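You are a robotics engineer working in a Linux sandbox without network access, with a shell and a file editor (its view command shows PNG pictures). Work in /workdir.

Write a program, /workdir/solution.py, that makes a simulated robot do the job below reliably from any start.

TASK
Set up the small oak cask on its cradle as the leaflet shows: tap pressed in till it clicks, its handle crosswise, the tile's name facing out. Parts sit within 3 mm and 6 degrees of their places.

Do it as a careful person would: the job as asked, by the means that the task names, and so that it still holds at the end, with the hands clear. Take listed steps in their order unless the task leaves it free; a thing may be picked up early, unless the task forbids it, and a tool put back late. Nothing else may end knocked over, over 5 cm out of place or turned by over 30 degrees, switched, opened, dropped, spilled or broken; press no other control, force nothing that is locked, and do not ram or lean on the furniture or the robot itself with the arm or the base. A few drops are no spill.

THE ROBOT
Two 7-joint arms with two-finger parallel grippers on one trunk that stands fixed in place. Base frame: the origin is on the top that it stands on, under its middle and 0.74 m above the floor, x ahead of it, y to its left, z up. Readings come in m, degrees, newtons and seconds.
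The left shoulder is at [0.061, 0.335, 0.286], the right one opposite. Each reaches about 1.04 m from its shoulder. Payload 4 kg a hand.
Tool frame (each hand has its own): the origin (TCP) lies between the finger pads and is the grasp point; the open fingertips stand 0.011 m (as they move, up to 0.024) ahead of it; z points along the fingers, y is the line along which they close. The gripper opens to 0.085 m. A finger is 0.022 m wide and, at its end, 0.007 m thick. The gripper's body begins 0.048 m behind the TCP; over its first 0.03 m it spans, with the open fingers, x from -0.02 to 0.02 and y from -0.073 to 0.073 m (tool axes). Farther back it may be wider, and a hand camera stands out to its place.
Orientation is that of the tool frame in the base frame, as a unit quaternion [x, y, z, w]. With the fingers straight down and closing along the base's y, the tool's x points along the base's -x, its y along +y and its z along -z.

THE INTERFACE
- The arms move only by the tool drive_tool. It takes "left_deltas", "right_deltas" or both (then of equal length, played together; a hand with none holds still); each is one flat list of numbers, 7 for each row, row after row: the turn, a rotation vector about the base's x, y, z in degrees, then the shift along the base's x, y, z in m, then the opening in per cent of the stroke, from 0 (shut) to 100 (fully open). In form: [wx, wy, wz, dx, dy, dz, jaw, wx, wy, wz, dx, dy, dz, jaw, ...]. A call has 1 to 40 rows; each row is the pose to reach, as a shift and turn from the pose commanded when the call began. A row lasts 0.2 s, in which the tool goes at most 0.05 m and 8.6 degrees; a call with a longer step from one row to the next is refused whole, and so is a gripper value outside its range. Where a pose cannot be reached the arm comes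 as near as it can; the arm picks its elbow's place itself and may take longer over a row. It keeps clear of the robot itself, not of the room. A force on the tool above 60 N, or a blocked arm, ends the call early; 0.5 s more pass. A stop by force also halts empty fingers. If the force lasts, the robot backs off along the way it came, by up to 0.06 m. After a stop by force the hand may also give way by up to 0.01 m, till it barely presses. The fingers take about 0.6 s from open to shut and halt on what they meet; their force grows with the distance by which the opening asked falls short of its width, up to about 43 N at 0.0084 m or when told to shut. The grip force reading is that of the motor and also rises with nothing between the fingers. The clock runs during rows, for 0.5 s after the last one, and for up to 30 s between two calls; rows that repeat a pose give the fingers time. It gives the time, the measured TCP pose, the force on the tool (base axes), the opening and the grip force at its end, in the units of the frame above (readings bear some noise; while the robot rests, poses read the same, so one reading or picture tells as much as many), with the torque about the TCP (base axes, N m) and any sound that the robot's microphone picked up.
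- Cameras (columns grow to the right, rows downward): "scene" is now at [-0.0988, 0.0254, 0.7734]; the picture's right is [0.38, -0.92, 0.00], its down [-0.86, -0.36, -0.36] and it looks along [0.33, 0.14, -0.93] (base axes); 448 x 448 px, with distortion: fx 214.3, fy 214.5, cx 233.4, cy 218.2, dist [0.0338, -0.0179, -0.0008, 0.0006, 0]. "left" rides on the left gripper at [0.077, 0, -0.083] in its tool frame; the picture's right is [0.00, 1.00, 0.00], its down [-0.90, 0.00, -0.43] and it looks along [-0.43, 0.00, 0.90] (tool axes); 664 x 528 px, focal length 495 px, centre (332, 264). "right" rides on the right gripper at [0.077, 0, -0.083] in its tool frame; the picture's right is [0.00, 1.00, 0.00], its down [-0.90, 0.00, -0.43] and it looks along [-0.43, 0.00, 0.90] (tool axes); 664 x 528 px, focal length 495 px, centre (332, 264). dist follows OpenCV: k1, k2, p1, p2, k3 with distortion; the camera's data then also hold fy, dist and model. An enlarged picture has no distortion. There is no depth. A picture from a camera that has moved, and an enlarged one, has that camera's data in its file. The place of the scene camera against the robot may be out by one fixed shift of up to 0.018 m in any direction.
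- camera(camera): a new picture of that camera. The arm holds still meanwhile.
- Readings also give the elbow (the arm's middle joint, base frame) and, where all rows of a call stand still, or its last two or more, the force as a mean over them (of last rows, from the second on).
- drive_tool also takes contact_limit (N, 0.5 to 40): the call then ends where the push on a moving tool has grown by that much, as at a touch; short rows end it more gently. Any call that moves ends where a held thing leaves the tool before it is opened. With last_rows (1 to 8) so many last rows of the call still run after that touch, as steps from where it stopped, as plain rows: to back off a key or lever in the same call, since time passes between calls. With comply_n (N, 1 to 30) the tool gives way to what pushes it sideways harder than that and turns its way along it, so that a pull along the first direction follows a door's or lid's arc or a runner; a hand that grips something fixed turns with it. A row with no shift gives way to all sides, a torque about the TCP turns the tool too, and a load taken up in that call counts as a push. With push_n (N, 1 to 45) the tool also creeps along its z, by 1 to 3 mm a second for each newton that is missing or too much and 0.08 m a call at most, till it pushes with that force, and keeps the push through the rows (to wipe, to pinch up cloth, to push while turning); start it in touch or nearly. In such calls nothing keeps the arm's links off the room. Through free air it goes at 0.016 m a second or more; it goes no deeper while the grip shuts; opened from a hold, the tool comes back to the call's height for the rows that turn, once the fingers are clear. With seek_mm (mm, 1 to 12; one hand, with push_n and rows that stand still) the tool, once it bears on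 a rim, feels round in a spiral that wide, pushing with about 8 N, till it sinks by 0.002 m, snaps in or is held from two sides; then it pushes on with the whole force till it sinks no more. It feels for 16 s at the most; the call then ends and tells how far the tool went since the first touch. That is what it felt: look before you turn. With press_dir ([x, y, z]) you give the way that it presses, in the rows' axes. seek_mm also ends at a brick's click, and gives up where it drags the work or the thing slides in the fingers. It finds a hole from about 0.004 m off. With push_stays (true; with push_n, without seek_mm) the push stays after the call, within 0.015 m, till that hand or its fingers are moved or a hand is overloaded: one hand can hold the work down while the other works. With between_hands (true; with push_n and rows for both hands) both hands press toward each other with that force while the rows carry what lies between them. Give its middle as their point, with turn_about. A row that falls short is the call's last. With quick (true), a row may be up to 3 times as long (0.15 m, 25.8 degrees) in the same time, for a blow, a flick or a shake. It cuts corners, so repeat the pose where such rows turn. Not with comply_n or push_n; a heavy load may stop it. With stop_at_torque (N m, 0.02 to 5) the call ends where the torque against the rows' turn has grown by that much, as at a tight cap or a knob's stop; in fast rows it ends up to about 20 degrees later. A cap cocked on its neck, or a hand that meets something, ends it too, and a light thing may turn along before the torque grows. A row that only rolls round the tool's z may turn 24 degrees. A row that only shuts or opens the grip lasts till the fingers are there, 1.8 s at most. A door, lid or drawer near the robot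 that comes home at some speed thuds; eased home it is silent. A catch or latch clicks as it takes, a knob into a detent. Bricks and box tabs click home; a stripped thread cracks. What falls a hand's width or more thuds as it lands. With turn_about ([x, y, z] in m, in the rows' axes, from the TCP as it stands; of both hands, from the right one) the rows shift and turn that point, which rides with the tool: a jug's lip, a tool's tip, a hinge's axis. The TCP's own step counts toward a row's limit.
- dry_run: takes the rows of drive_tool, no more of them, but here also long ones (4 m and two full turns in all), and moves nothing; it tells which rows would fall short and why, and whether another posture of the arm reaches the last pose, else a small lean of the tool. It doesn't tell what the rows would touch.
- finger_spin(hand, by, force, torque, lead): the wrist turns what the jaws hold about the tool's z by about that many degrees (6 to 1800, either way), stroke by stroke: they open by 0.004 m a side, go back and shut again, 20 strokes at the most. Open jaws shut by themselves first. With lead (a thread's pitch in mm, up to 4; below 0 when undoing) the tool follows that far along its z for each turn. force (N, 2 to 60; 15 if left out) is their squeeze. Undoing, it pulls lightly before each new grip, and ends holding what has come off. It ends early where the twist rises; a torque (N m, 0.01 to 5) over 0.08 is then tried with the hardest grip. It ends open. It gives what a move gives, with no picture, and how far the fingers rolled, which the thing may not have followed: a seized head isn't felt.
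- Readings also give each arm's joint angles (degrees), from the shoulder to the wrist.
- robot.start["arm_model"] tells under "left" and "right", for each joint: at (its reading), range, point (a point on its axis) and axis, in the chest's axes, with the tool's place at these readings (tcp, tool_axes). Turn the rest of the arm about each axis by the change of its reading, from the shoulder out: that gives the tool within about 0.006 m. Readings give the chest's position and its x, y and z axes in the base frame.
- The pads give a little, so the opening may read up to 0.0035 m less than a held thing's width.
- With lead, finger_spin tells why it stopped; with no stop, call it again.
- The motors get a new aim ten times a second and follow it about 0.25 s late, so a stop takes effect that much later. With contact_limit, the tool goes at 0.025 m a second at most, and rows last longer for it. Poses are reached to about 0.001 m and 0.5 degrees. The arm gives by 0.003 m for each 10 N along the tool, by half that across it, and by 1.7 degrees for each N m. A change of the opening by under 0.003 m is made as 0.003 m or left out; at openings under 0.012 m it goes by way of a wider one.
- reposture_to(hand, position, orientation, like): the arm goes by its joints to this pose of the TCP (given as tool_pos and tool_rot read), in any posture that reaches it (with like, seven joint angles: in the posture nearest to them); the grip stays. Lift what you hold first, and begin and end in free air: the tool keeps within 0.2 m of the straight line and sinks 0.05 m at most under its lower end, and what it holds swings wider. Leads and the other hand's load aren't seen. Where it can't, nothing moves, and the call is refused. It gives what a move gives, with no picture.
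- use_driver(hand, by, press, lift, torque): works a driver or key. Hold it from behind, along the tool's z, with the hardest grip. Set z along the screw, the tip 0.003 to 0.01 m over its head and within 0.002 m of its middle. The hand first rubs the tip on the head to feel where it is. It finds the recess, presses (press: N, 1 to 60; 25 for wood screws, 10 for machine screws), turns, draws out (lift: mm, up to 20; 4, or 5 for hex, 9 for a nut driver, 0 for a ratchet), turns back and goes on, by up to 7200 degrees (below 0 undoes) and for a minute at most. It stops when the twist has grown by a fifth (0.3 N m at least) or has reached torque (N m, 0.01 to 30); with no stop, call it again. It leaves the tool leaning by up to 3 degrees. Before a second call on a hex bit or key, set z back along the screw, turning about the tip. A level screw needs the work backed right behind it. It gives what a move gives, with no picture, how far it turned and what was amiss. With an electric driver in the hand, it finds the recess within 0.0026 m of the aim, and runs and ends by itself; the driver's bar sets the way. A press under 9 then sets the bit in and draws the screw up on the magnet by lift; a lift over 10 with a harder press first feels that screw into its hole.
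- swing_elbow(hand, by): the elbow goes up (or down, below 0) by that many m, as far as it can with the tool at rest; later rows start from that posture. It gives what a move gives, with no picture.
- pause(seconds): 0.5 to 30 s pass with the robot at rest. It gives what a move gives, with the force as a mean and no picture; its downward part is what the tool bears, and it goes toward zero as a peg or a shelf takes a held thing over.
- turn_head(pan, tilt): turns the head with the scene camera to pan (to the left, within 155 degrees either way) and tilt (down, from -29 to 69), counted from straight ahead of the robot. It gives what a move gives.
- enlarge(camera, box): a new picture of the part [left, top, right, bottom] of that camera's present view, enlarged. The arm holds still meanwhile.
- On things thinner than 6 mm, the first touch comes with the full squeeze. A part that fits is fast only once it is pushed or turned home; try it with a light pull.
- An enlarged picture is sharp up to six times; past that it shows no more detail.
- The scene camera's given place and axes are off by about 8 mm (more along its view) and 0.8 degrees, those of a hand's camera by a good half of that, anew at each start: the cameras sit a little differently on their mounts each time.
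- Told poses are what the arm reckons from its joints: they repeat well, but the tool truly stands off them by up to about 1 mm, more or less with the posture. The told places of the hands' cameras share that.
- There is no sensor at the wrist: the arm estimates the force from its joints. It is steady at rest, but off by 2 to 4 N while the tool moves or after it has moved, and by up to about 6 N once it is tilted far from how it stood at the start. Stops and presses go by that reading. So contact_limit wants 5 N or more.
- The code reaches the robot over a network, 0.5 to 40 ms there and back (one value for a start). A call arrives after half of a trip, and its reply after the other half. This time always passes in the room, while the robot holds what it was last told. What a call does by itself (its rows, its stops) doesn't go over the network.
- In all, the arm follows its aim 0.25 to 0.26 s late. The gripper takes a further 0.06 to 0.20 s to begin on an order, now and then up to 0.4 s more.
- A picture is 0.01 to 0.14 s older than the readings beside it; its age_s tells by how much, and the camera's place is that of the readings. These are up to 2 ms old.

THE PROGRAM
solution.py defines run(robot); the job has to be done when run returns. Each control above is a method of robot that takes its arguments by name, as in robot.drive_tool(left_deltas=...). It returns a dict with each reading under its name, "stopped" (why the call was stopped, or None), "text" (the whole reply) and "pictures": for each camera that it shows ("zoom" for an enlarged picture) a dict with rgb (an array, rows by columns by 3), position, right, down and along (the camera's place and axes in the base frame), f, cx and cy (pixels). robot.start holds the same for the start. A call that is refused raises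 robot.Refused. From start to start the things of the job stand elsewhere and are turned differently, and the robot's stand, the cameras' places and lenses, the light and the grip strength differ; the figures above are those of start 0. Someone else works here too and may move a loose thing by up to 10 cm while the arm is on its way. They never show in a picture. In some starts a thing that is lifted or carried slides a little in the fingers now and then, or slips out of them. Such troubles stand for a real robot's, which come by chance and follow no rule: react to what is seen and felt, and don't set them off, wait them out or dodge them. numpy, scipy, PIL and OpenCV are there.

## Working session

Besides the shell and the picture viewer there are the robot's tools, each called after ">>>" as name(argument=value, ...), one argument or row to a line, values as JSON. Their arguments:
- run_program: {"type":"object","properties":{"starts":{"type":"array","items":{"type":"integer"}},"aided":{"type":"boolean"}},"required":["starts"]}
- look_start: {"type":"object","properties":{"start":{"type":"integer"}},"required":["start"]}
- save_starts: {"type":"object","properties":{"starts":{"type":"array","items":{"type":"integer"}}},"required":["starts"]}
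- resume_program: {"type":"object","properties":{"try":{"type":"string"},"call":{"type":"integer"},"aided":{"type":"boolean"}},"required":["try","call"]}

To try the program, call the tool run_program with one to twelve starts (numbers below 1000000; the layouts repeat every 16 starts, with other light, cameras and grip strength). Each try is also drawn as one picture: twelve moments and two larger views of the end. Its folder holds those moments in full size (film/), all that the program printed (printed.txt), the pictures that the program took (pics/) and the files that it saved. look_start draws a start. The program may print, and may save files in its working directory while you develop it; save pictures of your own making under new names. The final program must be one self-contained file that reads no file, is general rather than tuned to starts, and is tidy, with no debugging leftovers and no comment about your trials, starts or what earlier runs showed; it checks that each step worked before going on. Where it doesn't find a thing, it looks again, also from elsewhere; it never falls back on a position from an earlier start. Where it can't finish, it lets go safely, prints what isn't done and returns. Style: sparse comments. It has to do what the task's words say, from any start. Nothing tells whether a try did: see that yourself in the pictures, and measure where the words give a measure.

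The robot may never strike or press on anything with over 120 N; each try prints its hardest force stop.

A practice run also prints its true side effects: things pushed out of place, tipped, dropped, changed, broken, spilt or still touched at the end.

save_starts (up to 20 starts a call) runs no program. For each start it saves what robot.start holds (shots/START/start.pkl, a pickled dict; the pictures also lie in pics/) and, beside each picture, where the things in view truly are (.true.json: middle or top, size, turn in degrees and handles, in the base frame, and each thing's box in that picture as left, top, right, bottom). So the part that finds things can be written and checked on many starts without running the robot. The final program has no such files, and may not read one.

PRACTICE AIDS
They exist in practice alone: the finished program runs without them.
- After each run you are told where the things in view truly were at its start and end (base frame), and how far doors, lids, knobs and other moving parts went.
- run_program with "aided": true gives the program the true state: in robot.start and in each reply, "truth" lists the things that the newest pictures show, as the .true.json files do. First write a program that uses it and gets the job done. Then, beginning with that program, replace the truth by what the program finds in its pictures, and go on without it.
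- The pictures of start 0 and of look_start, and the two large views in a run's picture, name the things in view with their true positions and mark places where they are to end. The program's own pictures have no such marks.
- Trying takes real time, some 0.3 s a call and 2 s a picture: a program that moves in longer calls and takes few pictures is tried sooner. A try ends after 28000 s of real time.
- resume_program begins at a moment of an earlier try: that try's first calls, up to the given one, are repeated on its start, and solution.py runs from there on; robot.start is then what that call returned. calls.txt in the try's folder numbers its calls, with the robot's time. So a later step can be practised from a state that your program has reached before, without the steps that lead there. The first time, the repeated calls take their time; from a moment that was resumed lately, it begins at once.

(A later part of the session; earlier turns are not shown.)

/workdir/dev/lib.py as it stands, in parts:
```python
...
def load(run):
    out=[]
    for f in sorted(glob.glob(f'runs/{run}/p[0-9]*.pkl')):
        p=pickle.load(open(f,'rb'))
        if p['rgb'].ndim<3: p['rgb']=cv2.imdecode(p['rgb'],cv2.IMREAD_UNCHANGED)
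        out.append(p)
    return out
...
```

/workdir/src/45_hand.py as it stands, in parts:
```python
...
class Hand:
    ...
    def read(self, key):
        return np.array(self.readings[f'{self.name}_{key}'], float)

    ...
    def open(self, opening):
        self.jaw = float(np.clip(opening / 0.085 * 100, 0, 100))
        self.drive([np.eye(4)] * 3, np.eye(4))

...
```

```bash
cd /workdir && cat src/60_job.py src/65_cask.py
```

```text
# ---------------------------------------------------------------- how each part is held and where it goes

def grip(side, lean, tip, width):
    """The tool's pose on a part, from where its fingertips are (mm)."""
    return back(hover(side, lean, np.array(tip) * MM), fingertip(width * MM))


@dataclass
class Grip:
    """The tool's pose on a part; the jaws open by spare beyond its width, and let go of it short of its seat."""
    hold: np.ndarray
    width: float
    cost: float
    spare: float = 0.02
    short: float = 0.0

    @property
    def opening(self):
        return min(self.width + self.spare, 0.085)


def grips(sides, leans, tip, width):
    return [Grip(grip(side, lean, tip, width), width * MM, abs(lean - leans[0]) / 4) for side in sides for lean in leans]


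@dataclass
class Fitting:
    """A part goes into seat on its support, from depth (m) along out, and is pressed at butt (mm) with force (N)."""
    part: Part
    hand: Hand
    grips: list
    support: Part
    seat: np.ndarray
    depth: float
    turns: tuple = (0,)
    butt: tuple = (0, 0, 0)
    force: float = 0
    out: tuple = (0, 0, 1)
    steady: bool = False
    clicks: bool = False
    grip: Grip = None

    def goal(self, height=0.0):
        return self.support.place @ self.seat @ shift(height * np.array(self.out))

    @property
    def proud(self):
        return (inv(self.goal()) @ self.part.place)[:3, 3] @ self.out

    def thumb(self, hold):
        """The pose on the part of shut fingers that press on its butt, turned as they are in hold."""
        corner = 0.007 * np.clip(-5 * hold[:3, 0] @ self.out, -1, 1) * hold[:3, 0]
        return back(pose(hold[:3, :3], np.array(self.butt) * MM - corner), fingertip(0))


ROUND = tuple(range(0, 360, 30))
LEANS = (0, -15, 15, -30, 30)
SADDLE = shift(0, 0, 0.1183)
SADDLED = (0.4, 3, 0.3, 0.3, 2, 0.3)
SAG = shift(0, -0.072, 0.05) @ turn(EX, -11.7) @ shift(0, 0.074, -0.049)
HOLD_DOWN = 44


def tap_grips():
    on_block = grips((180,), (20, 15, 25, 10, 30), (0, 0, -7), 23.8) + grips((0,), (-30, -35, -40, -45), (3, 0, -6), 23.8)
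    on_shank = [Grip(turn(EX, roll) @ grip(180, lean, (26 + 0.3 * lean, 0, abs(roll) / 3 - 9), 19), 0.0195, 10 + abs(roll) / 2, 0.01)
                for roll in (-15, -11, -7, 7, 11, 15) for lean in (10, 15, 20)]
    return on_block + on_shank


def handle_grips():
    on_faces = [Grip(grip(side, lean, (0, 0, 30), 10), 0.01, 15 + abs(lean) / 4, 0.008, 0.008)
                for side in (90, 270) for lean in LEANS]
    return grips((0, 180), LEANS, (0, 0, 26), 38) + on_faces


# ---------------------------------------------------------------- the job

class Job(Bench):
    def __init__(self, robot):
        super().__init__(robot)
        self.home = {self.left: hover(30, 0, (0.36, 0.64, 0.3)), self.right: hover(30, 0, (0.4, -0.25, 0.3))}
        self.held_down = False
        self.fittings = {job.part: job for job in (
            Fitting(self.tile, self.right, grips((0, 180), LEANS, (0, 0, 21), 8.2),
                    self.cradle, flat(0.088, 0, 90, 0.014), 0.01),
            Fitting(self.cup, self.right, grips(ROUND, LEANS[:3], (0, 0, 12), 55.5),
                    self.cradle, shift(0, 0.1163, 0.012), 0.004, ROUND),
            Fitting(self.tap, self.left, tap_grips(), self.cask, flat(0, 0.1165, -90, -0.0265), 0.018,
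                    butt=(-13, 0, -3), force=52, out=(-1, 0, 0), steady=True, clicks=True),
            Fitting(self.handle, self.left, handle_grips(), self.tap, shift(0, 0, -0.0063), 0.0177,
                    (0, 180), (0, 0, 44), 16, steady=True),
            Fitting(self.bung, self.left, grips(ROUND, LEANS, (0, 0, 22), 27.2),
                    self.cask, shift(0, 0, 0.046), 0.016, ROUND, (0, 0, 34), 28),
            Fitting(self.peg, self.right, grips(ROUND, LEANS, (0, 0, 24), 12.7),
                    self.bung, shift(0, 0, 0.016), 0.018, ROUND, (0, 0, 40), 16))}

    def other(self, hand):
        return self.right if hand is self.left else self.left

    def park(self, hand):
        if hand is self.right:
            self.let_up()
        if apart(hand.place, self.home[hand])[0] > 0.02:
            hand.travel([self.home[hand]])

    def look_round(self):
        def over(x, y):
            return np.array([x, y, 0])

        self.survey(self.left, {self.tap_holder: (over(0.28, 0.52), 0.26)},
                    [(over(0.27, 0.49), 0.52, 0), (over(0.27, 0.47), 0.44, -70, 15), (over(0.27, 0.47), 0.36, 70, 20),
                     (over(0.33, 0.68), 0.5, 40), (over(0.35, 0.33), 0.5, -40)])
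        self.park(self.left)
        self.survey(self.right, {self.cradle: (over(0.3, 0.17), 0.2), self.cask: (over(0.11, 0.16), 0.16),
                                 self.cup: (over(0.3, -0.08), 0.25), self.tile_holder: (over(0.16, -0.1), 0.22)},
                    [(over(0.24, 0.17), 0.52, 90), (over(0.25, -0.03), 0.54, 30), (over(0.25, 0.12), 0.42, -10, 20),
                     (over(0.25, -0.15), 0.5, 90), (over(0.36, 0.05), 0.55, 0)])

    # ------------------------------------------------------------ small parts

    def plan(self, job):
        """Picks the grip and the turn in the seat that leave most room for gripper, camera and arm; gives the path."""
        part, rooms, plans = job.part, {}, []

        def room(tool, opening):
            key = np.round(tool, 4).tobytes()
            if key not in rooms:
                rooms[key] = min(self.room_for(tool, opening, (part,)) / MM, 14)
                rooms[key] -= 10 * (not self.in_sight(back(tool, 0.03), carry(tool, 0.01 * EZ), (part,)))
            return rooms[key]

        for option in job.grips:
            for yaw in job.turns:
                goal = job.goal() @ turn(EZ, yaw)
                start, end = part.place @ option.hold, above(goal, option.short) @ option.hold
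                least = min(room(start, option.opening), room(end, option.opening))
                if least > 0:
                    entry = goal @ shift((job.depth + 0.025) * np.array(job.out))
                    path = [back(start, 0.05), start, above(start, 0.1), above(between(start, end, 0.5), 0.08),
                            entry @ option.hold, end, back(end, 0.04), goal @ job.thumb(option.hold)]
                    worth = job.hand.arm.follow(path)[1]
                    plans.append((least + worth - option.cost - apart(start, end)[1] / 30, option, yaw, path))
        score, job.grip, yaw, path = max(plans, key=itemgetter(0), default=(-100, None, 0, None))
        if score < -50:
            raise Trouble(f'no room to take the {part.name}')
        job.seat = job.seat @ turn(EZ, yaw)
        return path

    def take(self, job):
        part, hand = job.part, job.hand
        hand.travel(self.plan(job))
        self.see(hand, part)
        hand.move(back(part.place @ job.grip.hold, 0.035), opening=job.grip.opening)
        hand.move(part.place @ job.grip.hold, step=0.006)
        self.see(hand, part)
        hand.open(0)
        if abs(hand.width - job.grip.width) > 0.003:
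            raise Trouble(f'missed the {part.name}')
        T = inv(hand.place) @ part.place
        centred = shift(0, -carry(T, job.grip.hold[:3, 3])[1], 0) @ T
        part.expect(hand, centred, HELD)
        hand.move(above(hand.place, 0.025), step=0.006)

    def carry_to(self, hand, part, goal):
        """Carries the held part to goal over the lowest way that is clear."""
        end = goal @ inv(part.T)
        load = carry(part.T, part.shape.edges(EX + EY + EZ)[0])
        for height in np.arange(max(hand.place[2, 3], end[2, 3]) + 0.01, 0.4, 0.02):
            way = [above(T, height - T[2, 3]) for T in (hand.place, end)]
            if all(min(self.room_for(T, hand.width, (part,)), self.clearance(carry(T, load), (part,))) > 0.018
                   for T in interpolate(way, 0.025, 10)):
                break
        hand.move(*way, end, step=0.025, swing=5)

    def set_in(self, job):
        part, hand = job.part, job.hand

        def tool_at(height):
            return job.goal(height) @ inv(part.T)

        self.carry_to(hand, part, job.goal(job.depth + 0.025))
        self.see(hand, job.support, part)
        hand.move(tool_at(job.depth + 0.006), step=0.008)
        self.see(hand, job.support, part)
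        hand.move(tool_at(job.depth + 0.002), step=0.003)
        hand.zero()
        out = job.goal()[:3, :3] @ job.out
        hand.reach(tool_at(job.depth - 0.005), step=0.002)
        if job.proud > job.depth - 0.002 and hand.load @ out > 4:
            hand.drive([np.eye(4)] * 3, np.eye(4), push_n=8, seek_mm=3, press_dir=(-out).tolist())
        if job.proud < job.depth - 0.002:
            hand.reach(tool_at(job.grip.short - 0.001), step=0.003)
        if job.proud > 0.6 * job.depth:
            hand.reach(tool_at(job.depth + 0.01), step=0.004)
            raise Trouble(f'the {part.name} did not go in')
        part.sit(job.support, job.seat, LOOSE)
        part.T = above(part.T, -job.grip.short)
        hand.open(job.grip.opening - job.grip.spare / 3)
        hand.move(back(hand.place, 0.04), step=0.012)
        self.see(hand, part)

    def press_home(self, job):
        """Presses the part in with shut fingers; one that clicks, till it does."""
        hand, heard = job.hand, len(self.readings['sounds'])
        out = job.goal()[:3, :3] @ job.out
        thumb = job.goal(max(job.proud, 0)) @ job.thumb(job.grip.hold)
        lifted = shift(0.007 * out) @ thumb
        hand.move(back(lifted, 0.03), step=0.012, opening=0)
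        hand.move(lifted, step=0.008)
        hand.zero()
        hand.reach(thumb, step=0.003)

        def press(force):
            backing = {self.right: HOLD_DOWN * EZ - job.clicks * np.clip(force - 12, 0, 26) * out}
            bear({hand: force * out, **(backing if job.steady else {})})

        def clicked():
            return any('snap' in sound or 'click' in sound for sound in self.readings['sounds'][heard:])

        for force in np.arange(10, job.force + 1, 6):
            press(force)
            if clicked():
                break
        for _ in range(4):
            press(0)
            if hand.load @ out < 5:
                break
        hand.reach(lifted, back(lifted, 0.03), step=0.008)
        if job.clicks and not clicked():
            raise Trouble(f'the {job.part.name} did not click')
        hand.open(job.grip.opening)
        self.see(hand, job.part)

    def fit_part(self, part):
        job = self.fittings[part]
        if not job.steady:
            self.park(self.other(job.hand))
        if part.parent is not job.support:
            if part.parent is not job.hand:
                self.take(job)
            if job.steady:
                self.hold_down()
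            self.set_in(job)
        if job.force:
            if job.steady:
                self.hold_down()
            self.press_home(job)
        distance, degrees = apart(part.T, job.seat)
        if distance > 0.003 or degrees > 5:
            raise Trouble(f'the {part.name} does not sit right')
        part.sit(job.support, job.seat, SEATED)

    # ------------------------------------------------------------ the cask

    def plan_cask(self):
        """Picks how far the fingers on the rim are slewed to the front; gives their pose on the cask and the path."""
        plans = []
        for slew in range(10, 56, 5):
            a = np.radians(slew)
            tip = np.array([-slew ** 2 / 270, -71.9 - 6.3 * np.sin(a) + 4.7 * np.cos(a), 49.3]) * MM
            ahead = np.array([-np.sin(a), np.cos(a), 0])
            hold = back(frame(ahead, np.cross(ahead, EZ), tip), fingertip(0.01))
            start, end = self.cask.place @ hold, self.cradle.T @ SADDLE @ inv(SAG) @ hold
            near = back(start, 0.025)
            via = pose((turn(EZ, 20) @ near)[:3, :3], near[:3, 3] + [0.03, 0, 0.075])
            path = [above(self.cradle.T @ SADDLE @ hold, 0.125), via, near, start,
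                    above(start, 0.03), above(self.cask.place @ inv(SAG) @ hold, 0.1), above(end, 0.05), end]
            room = min(self.room_for(T, 0.024, (self.cask,)) for T in (near, start, end)) / MM
            worth = self.right.arm.follow(path)[1]
            plans.append((2 * min(room, 8) - 100 * (room < 0) + min(worth, 5) - slew / 3, hold, path))
        score, hold, path = max(plans, key=itemgetter(0))
        if score < -60:
            raise Trouble('no room to take the cask')
        return hold, path

    def take_cask(self):
        """Pinches the top of the rim at the blind end, since the belly is too wide for the jaws."""
        hand, cask = self.right, self.cask
        hold, path = self.plan_cask()
        hand.travel(path)
        self.left.travel([gaze(carry(self.cradle.T, (0, 0.04, 0.11)), 0.34, 65, 45)])
        hand.move(path[1], opening=0.024)
        self.see(hand, cask)
        hand.move(back(cask.place @ hold, 0.025))
        self.see(hand, cask)
        hand.move(cask.place @ hold, step=0.004, contact_limit=10)
        self.see(hand, cask)
        hand.open(0)
        if abs(hand.width - 0.01) > 0.003:
            raise Trouble('missed the cask')
        cask.expect(hand, inv(hand.place) @ cask.place @ SAG, (3, 3, 3, 3, 2, 3))
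        hand.move(above(hand.place, 0.03), step=0.005)

    def seat_cask(self):
        hand, cask = self.right, self.cask

        def tool_at(height):
            return above(self.cradle.T @ SADDLE, height) @ inv(cask.T)

        if cask.parent is not hand:
            self.take_cask()
        level = flat(*cask.place[:2, 3], yaw_of(cask.place), 0.175) @ inv(cask.T)
        hand.move(level, tool_at(0.056), tool_at(0.035), step=0.015, swing=3)
        self.see(self.left, self.cradle, cask)
        hand.move(tool_at(0.008), step=0.006, swing=2)
        self.see(self.left, self.cradle, cask)
        hand.move(tool_at(0.003), step=0.003)
        hand.reach(tool_at(-0.004), step=0.002)
        cask.sit(self.cradle, SADDLE, (1, 3, 2, 2, 3, 2))
        hand.open(0.024)
        hand.move(shift(-0.03 * cask.place[:3, 1]) @ hand.place, step=0.006)
        self.see(self.left, cask)
        error = untwist(inv(SADDLE) @ cask.T)
        if np.abs(error[[0, 2]]).max() > 0.002 or abs(error[1]) > 0.006 or apart(cask.T, SADDLE)[1] > 3.5:
            raise Trouble('the cask does not sit right')
        cask.sit(self.cradle, SADDLE, SADDLED)

    def hold_down(self):
        """Bears on the cask with open fingers, so that it neither slides nor tips under the other hand."""
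        hand, astride = self.right, grip(-90, 10, (0, -32, 51.3), 64)
        if not self.held_down:
            hand.open(0.064)
            hand.travel([back(self.cask.place @ astride, 0.06), self.cask.place @ astride])
            self.see(hand, self.cask)
            hand.move(above(self.cask.place @ astride, 0.008), step=0.012)
            hand.zero()
            self.held_down = True
            hand.reach(above(self.cask.place @ astride, -0.003), step=0.003)
        for _ in range(8):
            if np.linalg.norm(hand.load - HOLD_DOWN * EZ) < 5:
                return
            bear({hand: HOLD_DOWN * EZ})
        if hand.load[2] < HOLD_DOWN - 10:
            raise Trouble('could not hold the cask down')

    def let_up(self):
        while self.held_down:
            before = self.right.load[2]
            bear({self.right: -5 * EZ})
            self.held_down = 5 < self.right.load[2] < before

    def inspect(self, *parts):
        """Looks at the cradle from the front, where shifts along the cask show best."""
        self.park(self.right)
        self.left.open(0.085)
        self.left.travel([gaze(carry(self.cradle.T, (0, 0.03, 0.1)), 0.33, 10, 42)])
        self.see(self.left, self.cradle, *parts)

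    def centre_cask(self):
        """Pushes the cask along its saddles, by the top of a rim, till it lies in their middle."""
        hand = self.left
        for _ in range(4):
            self.inspect(self.cask)
            offset = self.cask.T[1, 3]
            if abs(offset) < 0.0012:
                return
            end = np.sign(offset)
            touch = self.cradle.T @ SADDLE @ grip(90 * end, 0, (0, 91 * end, 41), 0)
            clear = shift(self.cradle.T[:3, 1] * (offset + 0.005 * end)) @ touch
            hand.open(0)
            hand.travel([above(clear, 0.04), touch])
            self.see(hand, self.cask)
            touch = self.cask.place @ grip(90 * end, 0, (0, 91 * end, 41), 0)
            hand.move(shift(self.cradle.T[:3, 1] * 0.005 * end) @ touch, step=0.01)
            hand.reach(shift(-self.cradle.T[:3, 1] * offset) @ touch, step=0.001)
            hand.move(clear, step=0.003)
        if abs(offset) > 0.003:
            raise Trouble('the cask is off the middle of the cradle')
```

```bash
cd /workdir && cat dev/hook.py dev/e11.py dev/build.py dev/lg.py dev/t15.py dev/lib.py; ls dev runs; ls start0/pics
```

```text
import pickle
np.set_printoptions(precision=2,suppress=True,linewidth=200)
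TRUTH={}
_call=Hand.call
_n=[0]
def vec(T):
    v=untwist(T); return np.r_[v[:3]*1e3,np.degrees(v[3:])]
_log=open('log.txt','w')
_print=print
def log(*a):
    _print(*a,file=_log,flush=True)
def print(*a,**k):
    log('PRINT',*a); _print(*a)
def _logged(self,control,**a):
    try: r=_call(self,control,**a)
    except self.robot.Refused as e:
        log('REFUSED',control,self.name,e); raise
    for t in r.get('truth') or []: TRUTH[t['name']]=t
    _n[0]+=1
    if control in('camera','enlarge'):
        p=dict(next(iter(r['pictures'].values()))); p.update(hand=self.name,width=self.width,told=self.told,truth=dict(TRUTH),joints=self.read('joint angles'))
        p['rgb']=cv2.imencode('.png',p['rgb'])[1]
        pickle.dump(p,open(f'p{_n[0]:03d}.pkl','wb'))
    else:
        extra=[l for l in r['text'].split('\n') if not l.startswith(('time','left_','right_','chest','head pan','left joints','right joints','stopped'))]
        both=len([k for k in a if 'deltas' in k])>1
        log(f'  {_n[0]}',control[:5],self.name[0],np.round(self.told[:3,3]*1e3,1),*([np.round(np.array(r['right_tool_pos'])*1e3,1)] if both else []),'F',r['left_ft_force'],r['right_ft_force'],'w',round(self.width*1e3,1),'J',np.round(self.read('joint angles')).astype(int),('STOP '+r['stopped'][:150]) if r['stopped'] else '',' | '.join(extra)[:300])
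    return r
Hand.call=_logged
def _state(j):
    return {p.name:dict(T=p.T,prior=p.prior,sigma=p.sigma,parent=p.parent and p.parent.name) for p in j.parts}
_study=Bench.study
def _seen(self,v,*w):
    old={p:p.place for p in self.parts}; before=_state(self); bias=v.hand.bias
    s=_study(self,v,*w)
    log(f'{_n[0]} see',v.hand.name[0],'slack',vec(v.slack.T))
    for p,a in s.items():
        log(f'      {p.name} {a:.2f} moved',vec(inv(old[p])@p.place),('inhand '+str(vec(p.T)[:3])) if isinstance(p.parent,Hand) else ('seat '+str(vec(inv(p.prior)@p.T))) if p.parent else '')
    im=v.rgb[...,::-1].copy()
    for b in s:
        P,uv,n=v.outline(b,self.parts)
        if len(uv)==0: continue
        off,cl=v.edges_near(uv,n,3)
        for q,o,c in zip(uv,off,cl):
            cv2.circle(im,tuple(np.round(q*16).astype(int)),14,(0,255,0) if abs(o)<0.7 and c>0.1 else (0,255,255) if abs(o)<1.3 and c>.1 else (0,0,255),-1,cv2.LINE_AA,4)
    cv2.imwrite(f'v{_n[0]:03d}.jpg',im)
    pickle.dump(dict(mount=v.hand.mount.T,slack=v.slack.T,before=before,after=_state(self),wanted=[p.name for p in w],told={h.name:(h.told,h.bias) for h in (self.left,self.right)}),open(f's{_n[0]:03d}.pkl','wb'))
    return s
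Bench.study=_seen
def _wrap(name):
    f=getattr(Job,name)
    def g(self,*a,**k):
        what=a[0] if a else None
        tag=getattr(getattr(what,'part',what),'name','')
        log('==',name,tag,_n[0])
        if name in('fit_part','seat_cask','centre_cask'): checkpoint(self,f'{_n[0]:03d}')
        try: r=f(self,*a,**k)
        except Trouble as e:
            log('!! TROUBLE in',name,e); raise
        if name=='plan':
            h=what.grip.hold; log('   plan: side',yaw_of(r[1]).round(),yaw_of(r[5]).round(),'lean',angle(h[:3,2],-EZ).round(),'roll',np.degrees(np.arcsin(h[2,1])).round())
        if name=='plan_cask': log('   slew',round(angle(r[0][:3,2],EY)))
        return r
    setattr(Job,name,g)
for _name in ('plan','plan_cask','take','set_in','press_home','fit_part','take_cask','seat_cask','hold_down','centre_cask','inspect','find_again','recover'):
    if hasattr(Job,_name): _wrap(_name)

def checkpoint(j,tag):
    st=dict(n=_n[0],readings={k:v for k,v in j.readings.items() if k not in('pictures',)},parts=_state(j),held=j.held_down,
      fittings={p.name:(f.seat,f.grip and vars(f.grip)) for p,f in j.fittings.items()},
      hands={h.name:dict(mount=h.mount.T,bias=h.bias,lag=h.lag,tare=h.tare,jaw=h.jaw) for h in (j.left,j.right)})
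    pickle.dump(st,open(f'c{tag}.pkl','wb'))
def restore(robot,path):
    st=pickle.load(open(path,'rb'))
    class R:
        def __getattr__(s,k): return getattr(robot,k)
    r=R(); r.start={**st['readings'],**robot.start}
    j=Job(r); _n[0]=st['n']; by={p.name:p for p in (*j.parts,j.left,j.right)}; j.held_down=st['held']
    for p in j.parts:
        d=st['parts'][p.name]
        for k in('T','prior','sigma'): setattr(p,k,d[k])
        p.parent=d['parent'] and by[d['parent']]
    for p,f in j.fittings.items():
        f.seat,g=st['fittings'][p.name]; f.grip=g and Grip(**g)
    for h in (j.left,j.right):
        d=st['hands'][h.name]; h.mount.T=d['mount']; h.bias=d['bias']; h.lag=d['lag']; h.tare=d['tare']; h.jaw=d['jaw']
    return j

def run(robot):
    j=Job(robot)
    try:
        j.look_round()
        log(vec(j.left.mount.T),vec(j.right.mount.T))
        j.fit_part(j.tile); j.fit_part(j.cup); j.seat_cask(); j.fit_part(j.tap); j.fit_part(j.handle); j.centre_cask()
        j.fit_part(j.bung); j.fit_part(j.peg); j.inspect(*j.fittings); j.park(j.left)
    except Trouble as e:
        print('TROUBLE',_n[0],e)
        for h in (j.left,j.right): h.look()
import sys,glob
parts=sorted(glob.glob('src/*.py'))+sys.argv[1:]
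open('solution.py','w').write(''.join(open(f).read() for f in parts))
import sys,re
run=sys.argv[1]; a=int(sys.argv[2]) if len(sys.argv)>2 else 0; b=int(sys.argv[3]) if len(sys.argv)>3 else 9999
flags=sys.argv[4] if len(sys.argv)>4 else ''
n=0
for l in open(f'runs/{run}/log.txt'):
    m=re.match(r'\s*(\d+) (drive|repos|see|pause)',l)
    if m: n=int(m.group(1))
    if not a<=n<=b: continue
    if 'J' not in flags: l=re.sub(r'J \[[^]]*\]','',l)
    if 'c' not in flags and re.match(r'\s+(cradle|t\w+ holder) ',l): continue
    l=re.sub(r'(?<=\d)\.(?=[ \]])','',l); l=re.sub(r'\[ +','[',l); l=re.sub(r' +',' ',l).replace(', ',' ')
    l=re.sub(r'(\d\.\d)\d(?=[ \]])',lambda m:m.group(0) if l[m.end():].startswith(' moved') else m.group(1),l)
    if 's' not in flags: l=re.sub(r' slack.*','',l)
    print(l.rstrip()[:200])
exec(open('dev/lib.py').read())
def mkjob(i):
    class R: pass
    r=R(); r.start=pickle.load(open(f'shots/{i}/start.pkl','rb')); T={}
    for f in glob.glob(f'shots/{i}/pics/*.true.json'):
        for t in json.load(open(f))['things']: T[t['name']]=t
    if i==11: T['tile holder']=dict(centre=[.133,-.044,0],yaw=96)
    j=Job(r)
    for n in ('cradle','cask','cup','tile_holder','tap_holder'): getattr(j,n).T=truthpose(n,T[NAMES[n]])
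    return j
def raw(j,T,w,p):
    P,W=hull(w); P=carry(T,P); return '%.0f/%.0f'%tuple(j.clearance(P[m],(p,))*1e3 for m in (W>1,W==1))
def put(j,p):
    f=j.fittings[p]; p.expect(f.support,f.seat,SEATED)
if __name__=='__main__':
  for i in map(int,sys.argv[1:]):
    j=mkjob(i); out=[]
    for p in (j.tile,j.cup,j.cask,j.tap,j.handle,j.bung,j.peg):
        try:
            if p is j.cask:
                h,path=j.plan_cask(); out.append(f'cask {round(angle(h[:3,2],EY))} room {min(j.room_for(T,0.024,(p,)) for T in (path[2],path[3],path[-1]))*1e3:.0f} w {j.right.arm.follow(path)[1]:.0f}')
            else:
                f=j.fittings[p]; r=j.plan(f); h=f.grip.hold
                out.append(f"{p.name[-4:]} {yaw_of(r[1]):.0f}>{yaw_of(r[5]):.0f} L{angle(h[:3,2],-EZ):.0f} R{np.degrees(np.arcsin(h[2,1])):.0f} {raw(j,r[1],f.grip.opening,p)} {raw(j,r[5],f.grip.opening,p)} w{f.hand.arm.follow(r)[1]:.0f}".replace(' R0','').replace(' R-0','').replace(' L0',''))
        except Trouble as e: out.append('!!'+str(e))
        if p is j.cask: p.expect(j.cradle,SADDLE,SEATED)
        else: put(j,p)
    print(i,' | '.join(out))
import pickle,glob,json,os,sys,time
exec(''.join(open(f).read() for f in sorted(glob.glob('src/*.py'))))
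np.set_printoptions(precision=2,suppress=True,linewidth=200)
NAMES=dict(cradle='cask cradle',cask='small oak cask',tap='wooden tap',handle='tap handle',bung='cask bung',peg='vent peg',tile='name tile',cup='drip cup',tap_holder='tap holder',tile_holder='tile holder')
def truthpose(name,t):
    x,y,z=t['centre']; yaw=t['yaw']
    if name=='cradle': return flat(x,y,yaw-90)@shift(-0.0203,-0.0325,0)
    if name=='cask': return flat(x,y,yaw-180,z)
    if name=='tap': return flat(x,y,yaw+90,0.0365)@shift(-0.0285,0,0)
    if name.endswith('holder'): return flat(x,y,yaw)
    return flat(x,y,yaw,t['foot_top_z'][0])
SH=dict(cradle=cradle_shape(),cask=cask_shape(),tap=tap_shape(),handle=handle_shape(),bung=bung_shape(),peg=peg_shape(),tile=tile_shape(),cup=cup_shape(),tap_holder=holder_shape(210),tile_holder=holder_shape(150))
def load(run):
    out=[]
    for f in sorted(glob.glob(f'runs/{run}/p[0-9]*.pkl')):
        p=pickle.load(open(f,'rb'))
        if p['rgb'].ndim<3: p['rgb']=cv2.imdecode(p['rgb'],cv2.IMREAD_UNCHANGED)
        out.append(p)
    return out
def draw(view,bodies,sc=1):
    im=cv2.resize(view.rgb,None,fx=sc,fy=sc,interpolation=cv2.INTER_CUBIC)[...,::-1].copy()
    for b in bodies:
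        P,uv,n=view.outline(b,[o for o in bodies])
        if len(uv)==0: continue
        off,cl=view.edges_near(uv,n,3)
        for q,o,c in zip(uv,off,cl):
            col=(0,255,0) if abs(o)<0.7 and c>0.1 else (0,255,255) if abs(o)<1.3 and c>.1 else (0,0,255)
            cv2.circle(im,tuple(np.round(((q+0.5)*sc-0.5)*16).astype(int)),16,col,-1,cv2.LINE_AA,4)
    return im
def sheet(ims,cols,out='dev/m.png'):
    H=max(i.shape[0] for i in ims);W=max(i.shape[1] for i in ims); rows=(len(ims)+cols-1)//cols
    g=np.zeros((rows*H,cols*W,3),np.uint8)
    for k,i in enumerate(ims):
        r,c=divmod(k,cols); g[r*H:r*H+i.shape[0],c*W:c*W+i.shape[1]]=i
    cv2.imwrite(out,g)
def vec(T):
    v=untwist(T); return np.r_[v[:3]*1e3,np.degrees(v[3:])]
dev:
bp.py
build.py
c.png
c1.png
crop.py
dimfit.py
dims.json
dims1.json
e1.py
e10.py
e11.py
e2.py
e3.py
e4.py
e5.py
e6.py
e7.py
e8.py
e9.py
hook.py
kin.py
lg.py
lib.py
m.png
m2.png
m3.png
models.py
mont.py
ov0.png
ov1.png
overview.py
src_v1
t1.py
t10.py
t11.py
t12.py
t13.py
t14.py
t15.py
t2.py
t3.py
t4.py
t5.py
t6.py
t7.py
t8.py
t9.py
xlib.py

runs:
002_start1
003_start0
003_start11
004_start1
005_start7
006_start1
007_start1
008_start1
008_start3
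009_start1
010_start16
010_start18
010_start23
010_start24
010_start27
010_start31
011_start1
012_start0
012_start15
013_start1
014_start1
015_start1
016_start1
017_start1
018_start0
018_start2
018_start3
018_start7
000_left.json
000_left.png
000_right.json
000_right.png
000_scene.json
000_scene.png
```

```bash
cd /workdir && ls runs/018_start2 | head -80; python3 dev/lg.py 018_start2 0 60 c; cat dev/mont.py dev/crop.py
```

```text
c015.pkl
calls.txt
film
film.png
log.txt
p002.pkl
p004.pkl
p007.pkl
p011.pkl
p013.pkl
p015.pkl
p018.pkl
p021.pkl
p025.pkl
p027.pkl
p032.pkl
p033.pkl
pics
printed.txt
s018.pkl
s021.pkl
s025.pkl
s027.pkl
solution.py
v018.jpg
v021.jpg
v025.jpg
v027.jpg
 1 repos l [236.4 489.7 412 ] F [-1.1 -1.6 -0.7] [-0.2 0.1 -0.1] w 85.3
 3 repos l [288.6 419.7 328.8] F [-0.2 0.9 -0.6] [-0.2 0.0 -0.1] w 85.3
 5 repos l [288.7 520.9 290 ] F [-3.4 -1.4 -0.1] [-0.2 0.1 -0.1] w 85.3
 6 drive l [288.6 521 248.1] F [-0.9 -2.6 -0.7] [-0.2 0.1 -0.1] w 85.3
 8 drive l [288.2 521.1 290.2] F [-0.1 -0.1 0.0] [0.0 0.0 -0.1] w 85.3
 9 repos l [360.6 640.3 299.6] F [-1.8 -1.5 -2.4] [-0.2 0.1 -0.2] w 85.3
 10 repos r [239.5 136.2 412.5] F [-1.8 -1.6 -2.4] [-0.5 -0.2 -1.4] w 85.3
 12 repos r [220.9 -47.1 431.8] F [-1.6 -1.6 -2.5] [0.8 0.9 0.9] w 85.3
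 14 repos r [324.2 106.8 304.5] F [-1.6 -1.5 -2.4] [-2.1 -2.4 -0.2] w 85.3
[-0.4 -3.5 5.7 -0.5 0.2 0.1] [-1.1 -0.1 -9.2 0.1 0.1 -0.0]
== fit_part tile 15
== take tile 15
== plan tile 15
 plan: side 127.0 90.0 lean 0.0 roll 0.0
 16 repos r [161.1 -67.8 289.9] F [-1.7 -1.6 -2.4] [1.0 -0.9 -0.5] w 85.3
 17 drive r [161.1 -67.5 108 ] F [-1.5 -1.6 -2.5] [-2.6 -2.0 0.3] w 85.3
18 see r
 tile holder 1.00 moved [0.7 -0.4 0 0 0 0.0]
 tile 0.97 moved [0.5 -0.4 0.1 -0.0 0.3 0.0] seat [-0.1 0.1 0.1 -0.0 0.3 -0.0]
 19 drive r [160 -66 93.3] F [-1.6 -1.6 -2.5] [-0.6 -0.9 1.0] w 28.8
 20 drive r [160.2 -65.7 57.6] F [-1.6 -1.7 -2.5] [-0.4 -1.2 0.4] w 28.8
21 see r
 tile holder 1.00 moved [0.0 0.1 0 0 0 0.0]
 tile 1.00 moved [-0.0 -0.1 0.0 -0.1 -0.0 0.0] seat [-0.1 -0.1 0.2 -0.2 0.3 -0.0]
 22 drive r [160.2 -65.7 57.5] F [-1.6 -1.7 -2.5] [-0.6 -1.2 0.5] w 8.0
 23 drive r [160.4 -66 82.2] F [-1.7 -1.6 -2.5] [-0.9 -2.2 -2.1] w 8.0
== set_in tile 23
 24 drive r [422 170 92] F [-1.5 -1.7 -2.4] [0.1 -1.4 1.0] w 8.0
25 see r
 cradle 0.77 moved [-0.2 0.4 0.0 0.0 -0.0 -0.1]
 tile 0.66 moved [-0.1 -0.4 -1 0.6 -0.5 -0.0] inhand [-0.1 -0.0 43.4]
 26 drive r [421.5 171.6 74.5] F [-1.6 -1.6 -2.5] [-1.0 -1.7 -0.9] w 8.0
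27 see r
 cradle 0.68 moved [-0.1 0.1 0.0 0.0 -0.0 0.0]
 tile 0.76 moved [0.9 0.1 -0.4 -0.0 0.6 0.0] inhand [0.5 -0.0 44.1]
 28 drive r [421 170.6 70.8] F [-1.6 -1.6 -2.6] [-0.1 -2.5 -1.2] w 8.0
 29 drive r [422.5 170.2 68.6] F [-1.6 -1.7 -2.5] [-1.8 -2.8 5.6] w 8.0
 30 drive r [423.9 167.5 68.3] F [-1.7 -1.7 -2.4] [-1.3 3.7 7.1] w 8.0 the right tool went since the first touch: [0.0013 -0.0025 0.0]
 31 drive r [422.7 165.1 73.2] F [-1.4 -1.7 -2.3] [1.8 -1.9 -0.3] w 8.0
!! TROUBLE in set_in the tile did not go in
!! TROUBLE in fit_part the tile did not go in
PRINT TROUBLE 31 the tile did not go in
import sys,cv2,numpy as np
out=sys.argv[1]; cols=int(sys.argv[2]); sc=float(sys.argv[3]); fs=sys.argv[4:]
ims=[cv2.imread(f) for f in fs]
ims=[cv2.resize(i,None,fx=sc,fy=sc,interpolation=cv2.INTER_AREA if sc<1 else cv2.INTER_CUBIC) for i in ims]
H=max(i.shape[0] for i in ims);W=max(i.shape[1] for i in ims)
rows=(len(ims)+cols-1)//cols
g=np.zeros((rows*H,cols*W,3),np.uint8)
for k,i in enumerate(ims):
    r,c=divmod(k,cols); g[r*H:r*H+i.shape[0],c*W:c*W+i.shape[1]]=i
    cv2.putText(g,'/'.join(fs[k].replace('/pics','').split('/')[-2:])[:-4],(c*W+3,r*H+14),0,0.45,(0,255,255),1)
cv2.imwrite(out,g)
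import sys,cv2
f,x0,y0,x1,y1,s=sys.argv[1],*map(int,sys.argv[2:7])
im=cv2.imread(f)[y0:y1,x0:x1]; im=cv2.resize(im,None,fx=s,fy=s,interpolation=cv2.INTER_CUBIC)
im=(255*(im/255.)**0.6).astype('uint8')
cv2.imwrite('dev/c.png',im)
```

View /workdir/start0/pics/000_scene.png

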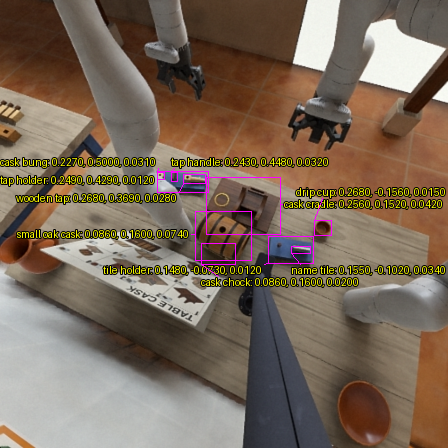

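```bash
cd /workdir && python3 dev/mont.py dev/m.png 2 1.2 runs/018_start2/v021.jpg runs/018_start2/v025.jpg runs/018_start2/v027.jpg; python3 - <<'E'
exec(open('dev/lib.py').read())
for p in load('018_start2')[-2:]: cv2.imwrite(f'dev/tmp_{p["hand"]}.png',p['rgb'][...,::-1])
E
```

```text
(no output)
```

View /workdir/dev/m.png

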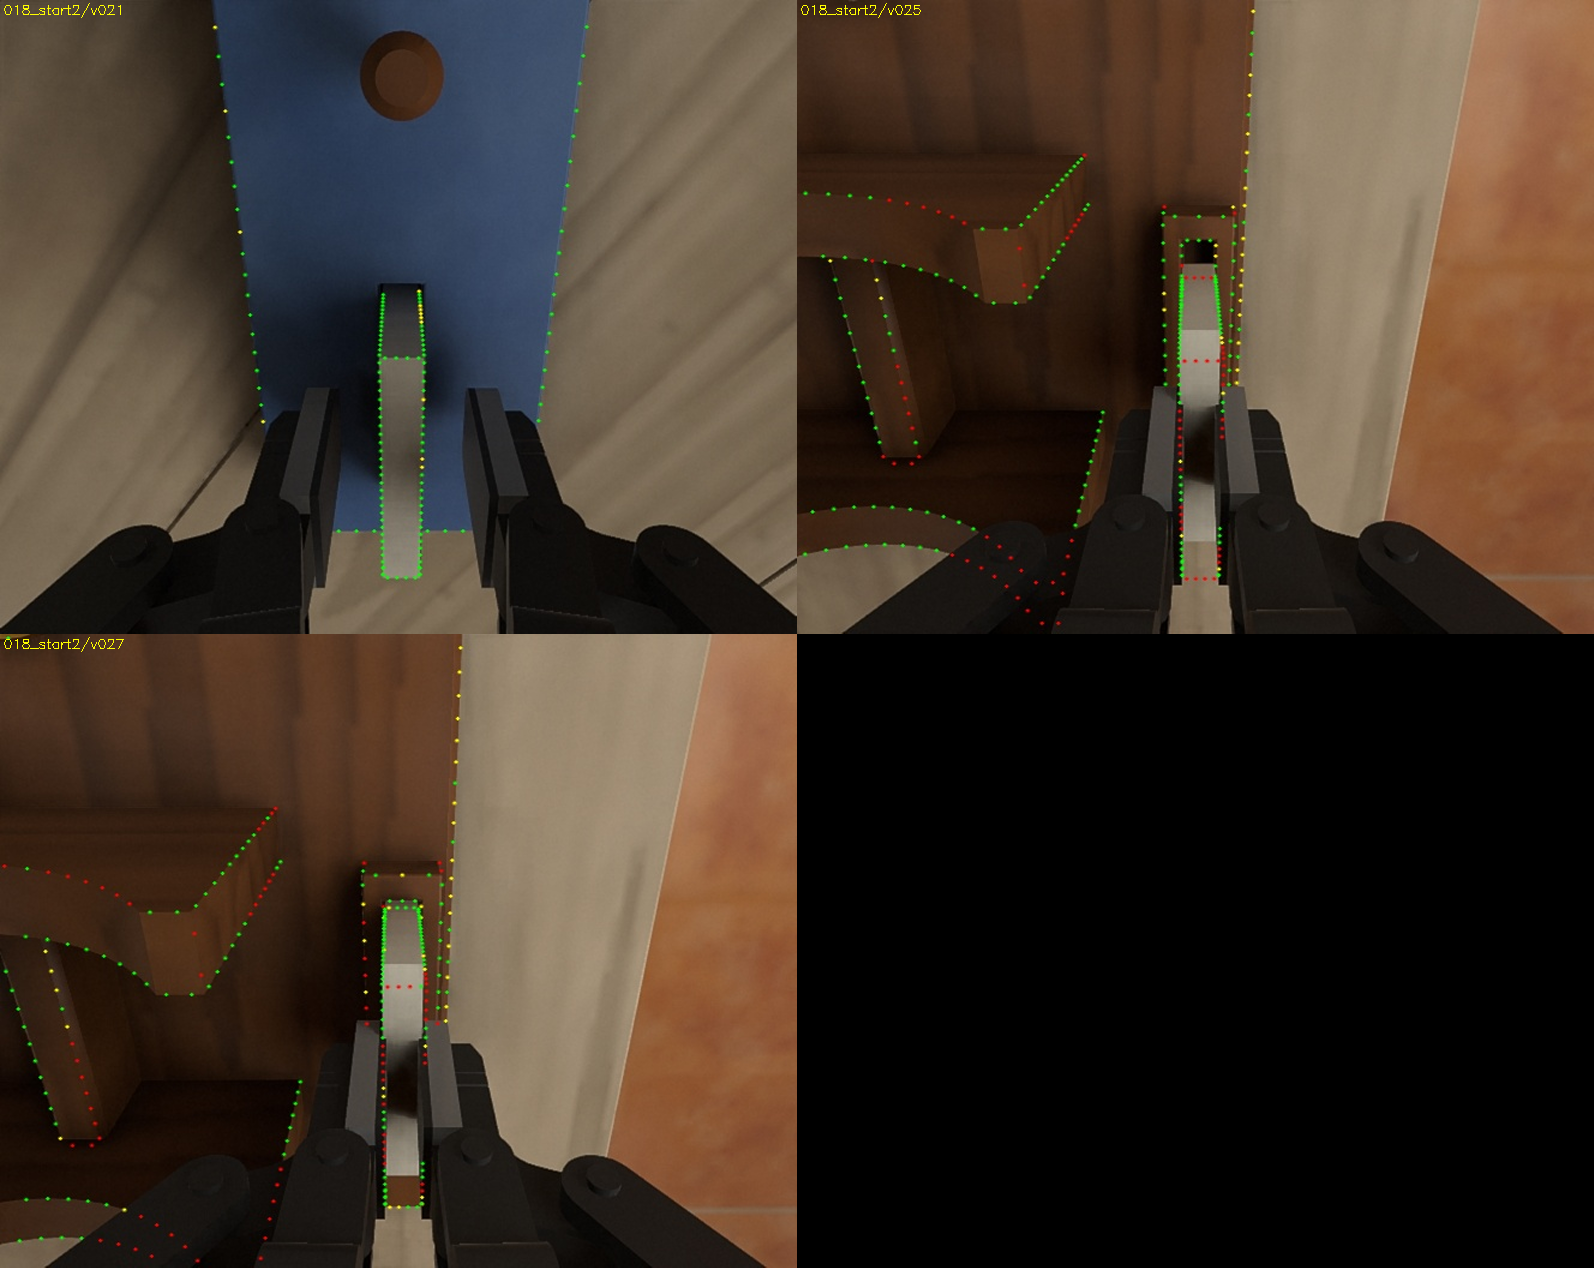

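```bash
cd /workdir && ls runs/018_start3/v*.jpg | tr '\n' ' '; python3 dev/lg.py 018_start3 70 120; python3 dev/mont.py dev/m.png 2 1.1 runs/018_start3/v0{82,93,95}.jpg runs/018_start3/v102.jpg
```

```text
runs/018_start3/v018.jpg runs/018_start3/v021.jpg runs/018_start3/v025.jpg runs/018_start3/v027.jpg runs/018_start3/v033.jpg runs/018_start3/v037.jpg runs/018_start3/v040.jpg runs/018_start3/v044.jpg runs/018_start3/v046.jpg runs/018_start3/v052.jpg runs/018_start3/v057.jpg runs/018_start3/v059.jpg runs/018_start3/v061.jpg runs/018_start3/v065.jpg runs/018_start3/v067.jpg runs/018_start3/v072.jpg runs/018_start3/v075.jpg runs/018_start3/v078.jpg runs/018_start3/v085.jpg runs/018_start3/v093.jpg runs/018_start3/v095.jpg runs/018_start3/v102.jpg runs/018_start3/v117.jpg  70 drive r [339.3 76.8 159.4] F [-0.6 0.3 -0.1] [7.2 2.1 -1.3] w 23.9
 71 drive r [338.7 47.4 157.4] F [-0.6 0.3 -0.1] [8.0 4.9 -2.9] w 23.9
72 see l
 cask 0.91 moved [-0.3 1.2 0.3 -0.1 -0.2 0.4] seat [0.2 1.4 -0.6 0.2 -0.0 0.3]
== fit_part tap 72
== take tap 72
== plan tap 72
 plan: side -84.0 -90.0 lean 30.0 roll 0.0
 73 repos l [198.8 468.1 290.1] F [0.1 -0.8 -0.6] [8.0 4.9 -2.9] w 85.1
 74 drive l [197.3 467.4 94.5] F [-0.5 0.7 0.4] [8.0 4.9 -2.9] w 85.1
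75 see l
 tap 0.84 moved [-0.8 0.1 0.0 -1.0 -0.6 -0.1] seat [0.2 -0.0 0.0 -1.0 -0.6 -0.1]
 76 drive l [199.3 461.9 80.3] F [-1.2 -0.2 0.1] [8.0 4.9 -2.8] w 44.1
 77 drive l [200 445.3 50.5] F [-0.1 -0.4 0.1] [8.0 4.9 -2.9] w 44.1
78 see l
 tap 0.80 moved [0.1 -0.1 -0.0 0.3 0.5 0.0] seat [0.2 -0 0.0 -0.6 -0.1 -0.0]
 79 drive l [200.6 445.9 50.5] F [-0.2 -0.7 -0.5] [8.0 4.9 -2.9] w 23.9
 80 drive l [200.1 445.6 75.2] F [0.0 -0.7 -2.2] [8.0 4.9 -2.9] w 23.9
== hold_down 80
 81 drive r [338.7 47.5 157.3] F [0.0 -0.7 -2.2] [8.0 4.9 -2.9] w 64.0
 82 drive r [337.7 47.9 288.9] F [0.0 -0.7 -2.2] [8.1 2.9 -4.0] w 64.0
 83 repos r [335.1 125.3 290.1] F [-0.1 -0.7 -2.2] [2.4 -1.4 -1.9] w 64.0
 84 drive r [335.8 124.3 244.2] F [-0.1 -0.7 -2.2] [1.6 -0.8 1.6] w 64.0
85 see r
 cask 0.84 moved [-0.4 -0.0 0.6 -0.0 0.1 -0.1] seat [-0.2 1.8 -0 0.1 0.1 -0.0]
 86 drive r [335.3 135.9 194.2] F [-0.1 -0.7 -2.2] [2.5 -0.4 0.3] w 64.0
 87 drive r [334.9 136.2 187.1] F [-0.1 -0.8 -2.2] [0.5 -1.9 7.4] w 64.8
 88 drive r [335 136.3 186.4] F [-0.1 -0.7 -2.2] [-1.0 -4.4 19.6] w 65.9
 89 drive r [335 136.3 186.4] F [-0.1 -0.8 -2.2] [0.0 -4.3 33.0] w 65.9
 90 drive r [334.9 136.3 186.2] F [-0.1 -0.8 -2.3] [0.6 -3.6 39.4] w 66.3
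 91 drive r [334.6 136.2 186 ] F [-0.1 -0.8 -2.3] [2.1 -1.9 43.2] w 66.3
== set_in tap 91
 92 drive l [333.8 338.6 106.4] F [0.4 -1.1 0.4] [1.9 -1.8 43.1] w 23.9
93 see l
 cask 0.82 moved [0.2 1.1 -0.1 -0.0 -0.1 -0.0] seat [0.0 1.5 -0.1 0.1 -0.0 -0.0]
 tap 0.48 moved [1.1 -0.1 -1.4 -0.2 11.1 -0.1] inhand [1.4 -0.1 18.0]
 94 drive l [335.2 325.7 105.1] F [-0.9 -0.8 -0.5] [2.0 -2.0 43.1] w 23.9
95 see l
 cask 0.72 moved [0.0 -0.1 0.0 -0.0 0.0 -0.0] seat [0.1 1.4 -0.1 0.1 0.0 -0.0]
 tap 0.54 moved [-0.1 0.5 0.1 -0.1 3.9 -0.2] inhand [1.0 -0.2 18.0]
 96 drive l [334.5 322.5 103.7] F [0.3 2.3 -1.0] [1.9 -1.8 42.9] w 23.9
 97 drive l [335 322.1 104.4] F [-3.6 15.1 -0.6] [1.8 -2.3 43.5] w 23.9
 98 drive l [334.2 312.2 105.3] F [-0.6 1.0 -0.9] [1.0 -3.5 5.1] w 23.9 STOP stopped in row 3 (left hand): it sank and bears again or is held from two sides; the commanded pose is now the measured one
 99 drive l [335.8 305.1 104.7] F [-1.9 8.5 1.3] [-0.2 -1.3 6.0] w 23.9
 100 drive l [334.5 300.8 103.6] F [-0.8 -0.6 -0.9] [-0.1 -1.2 6.1] w 37.6
 101 drive l [335 329.5 131.9] F [0.0 -1.9 -2.5] [-0.1 -1.1 6.0] w 37.6
102 see l
 cask 0.11 moved [0.1 1.2 -0.0 -0.5 0.4 -0.0] seat [0.0 3.2 -0.1 -0.3 0.4 -0.0]
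 tap 0.86 moved [1.4 -0.8 -8.6 -2.6 -5.6 -0.3] seat [-0.8 0.5 -6.8 -2.1 -5.4 -0.2]
== hold_down 102
 103 drive r [333.9 135.5 188 ] F [0.1 -1.9 -2.5] [-0.6 -4.7 18.2] w 65.2
 104 drive r [333.9 135.5 188 ] F [0.1 -1.8 -2.5] [-0.4 -5.7 31.0] w 65.2
 105 drive r [333.7 135.4 187.8] F [0.0 -1.8 -2.5] [-0.6 -3.7 40.2] w 65.5
 106 drive r [333.5 135.4 187.6] F [0.1 -1.9 -2.5] [1.0 -1.4 42.1] w 65.5
== press_home tap 106
 107 drive l [335.4 342.5 130.1] F [-0.3 -2.0 -1.0] [1.0 -1.2 42.0] w 0.0
 108 drive l [335.4 327.5 104 ] F [-0.6 0.2 -0.2] [1.0 -1.2 41.9] w 0.0
 109 drive l [336.7 323.6 105.3] F [-0.7 6.2 -1.0] [1.0 -1.2 41.9] w 0.0
 110 drive l [336.8 323.3 105.4] [333.4 135.3 187.3] F [-0.4 10.7 0.1] [1.6 -0.7 43.1] w 0.0
 111 drive l [336.9 323.1 105.5] [333.3 135.2 187.2] F [-2.5 15.5 0.2] [2.2 -3.8 43.8] w 0.0
 112 drive l [336.7 319.7 107.3] [333.1 135.2 187 ] F [0.8 14.9 3.7] [0.1 -10.5 45.4] w 0.0
 113 drive l [338.8 315 105.5] [333 135.3 186.8] F [-0.3 18.8 -4.9] [1.7 -14.7 45.0] w 0.0 heard: snap
 114 drive l [336.4 315.7 104.5] [332.9 135 186.9] F [0.9 2.1 1.2] [3.5 -2.4 41.6] w 0.0
 115 drive l [334.9 341.3 129.7] F [0.3 -1.2 -2.1] [3.4 -2.2 41.5] w 0.0
 116 drive l [335.4 341.2 130.4] F [-0.1 -1.7 -0.7] [3.4 -2.0 41.5] w 43.5
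117 see l
 cask 0.69 moved [0.4 -6.6 0.0 0.0 0.0 0.0] seat [0.1 -2.9 -0.0 -0.2 0.4 -0.0]
 tap 0.70 moved [6.6 -0.3 3.2 1.0 -0.8 0.3] seat [-1.1 -0.0 -3.0 -1.1 -6.4 0.0]
!! TROUBLE in fit_part the tap does not sit right
PRINT TROUBLE 117 the tap does not sit right[ WARN:0@0.009] global loadsave.cpp:275 findDecoder imread_('runs/018_start3/v082.jpg'): can't open/read file: check file path/integrity
Traceback (most recent call last):
  File "/workdir/dev/mont.py", line 4, in <module>
    ims=[cv2.resize(i,None,fx=sc,fy=sc,interpolation=cv2.INTER_AREA if sc<1 else cv2.INTER_CUBIC) for i in ims]
         ~~~~~~~~~~^^^^^^^^^^^^^^^^^^^^^^^^^^^^^^^^^^^^^^^^^^^^^^^^^^^^^^^^^^^^^^^^^^^^^^^^^^^^^^
cv2.error: OpenCV(4.12.0) /io/opencv/modules/imgproc/src/resize.cpp:4208: error: (-215:Assertion failed) !ssize.empty() in function 'resize'
```

```bash
cd /workdir && python3 dev/mont.py dev/m.png 3 0.9 runs/018_start3/v0{78,93,95}.jpg runs/018_start3/v102.jpg runs/018_start3/v117.jpg runs/018_start7/v095.jpg; ls runs/018_start7/v*
```

```text
runs/018_start7/v018.jpg
runs/018_start7/v021.jpg
runs/018_start7/v025.jpg
runs/018_start7/v027.jpg
runs/018_start7/v033.jpg
runs/018_start7/v037.jpg
runs/018_start7/v040.jpg
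runs/018_start7/v044.jpg
runs/018_start7/v046.jpg
runs/018_start7/v052.jpg
runs/018_start7/v057.jpg
runs/018_start7/v059.jpg
runs/018_start7/v061.jpg
runs/018_start7/v065.jpg
runs/018_start7/v067.jpg
runs/018_start7/v072.jpg
runs/018_start7/v075.jpg
runs/018_start7/v078.jpg
runs/018_start7/v085.jpg
runs/018_start7/v093.jpg
runs/018_start7/v095.jpg
runs/018_start7/v101.jpg
runs/018_start7/v111.jpg
```

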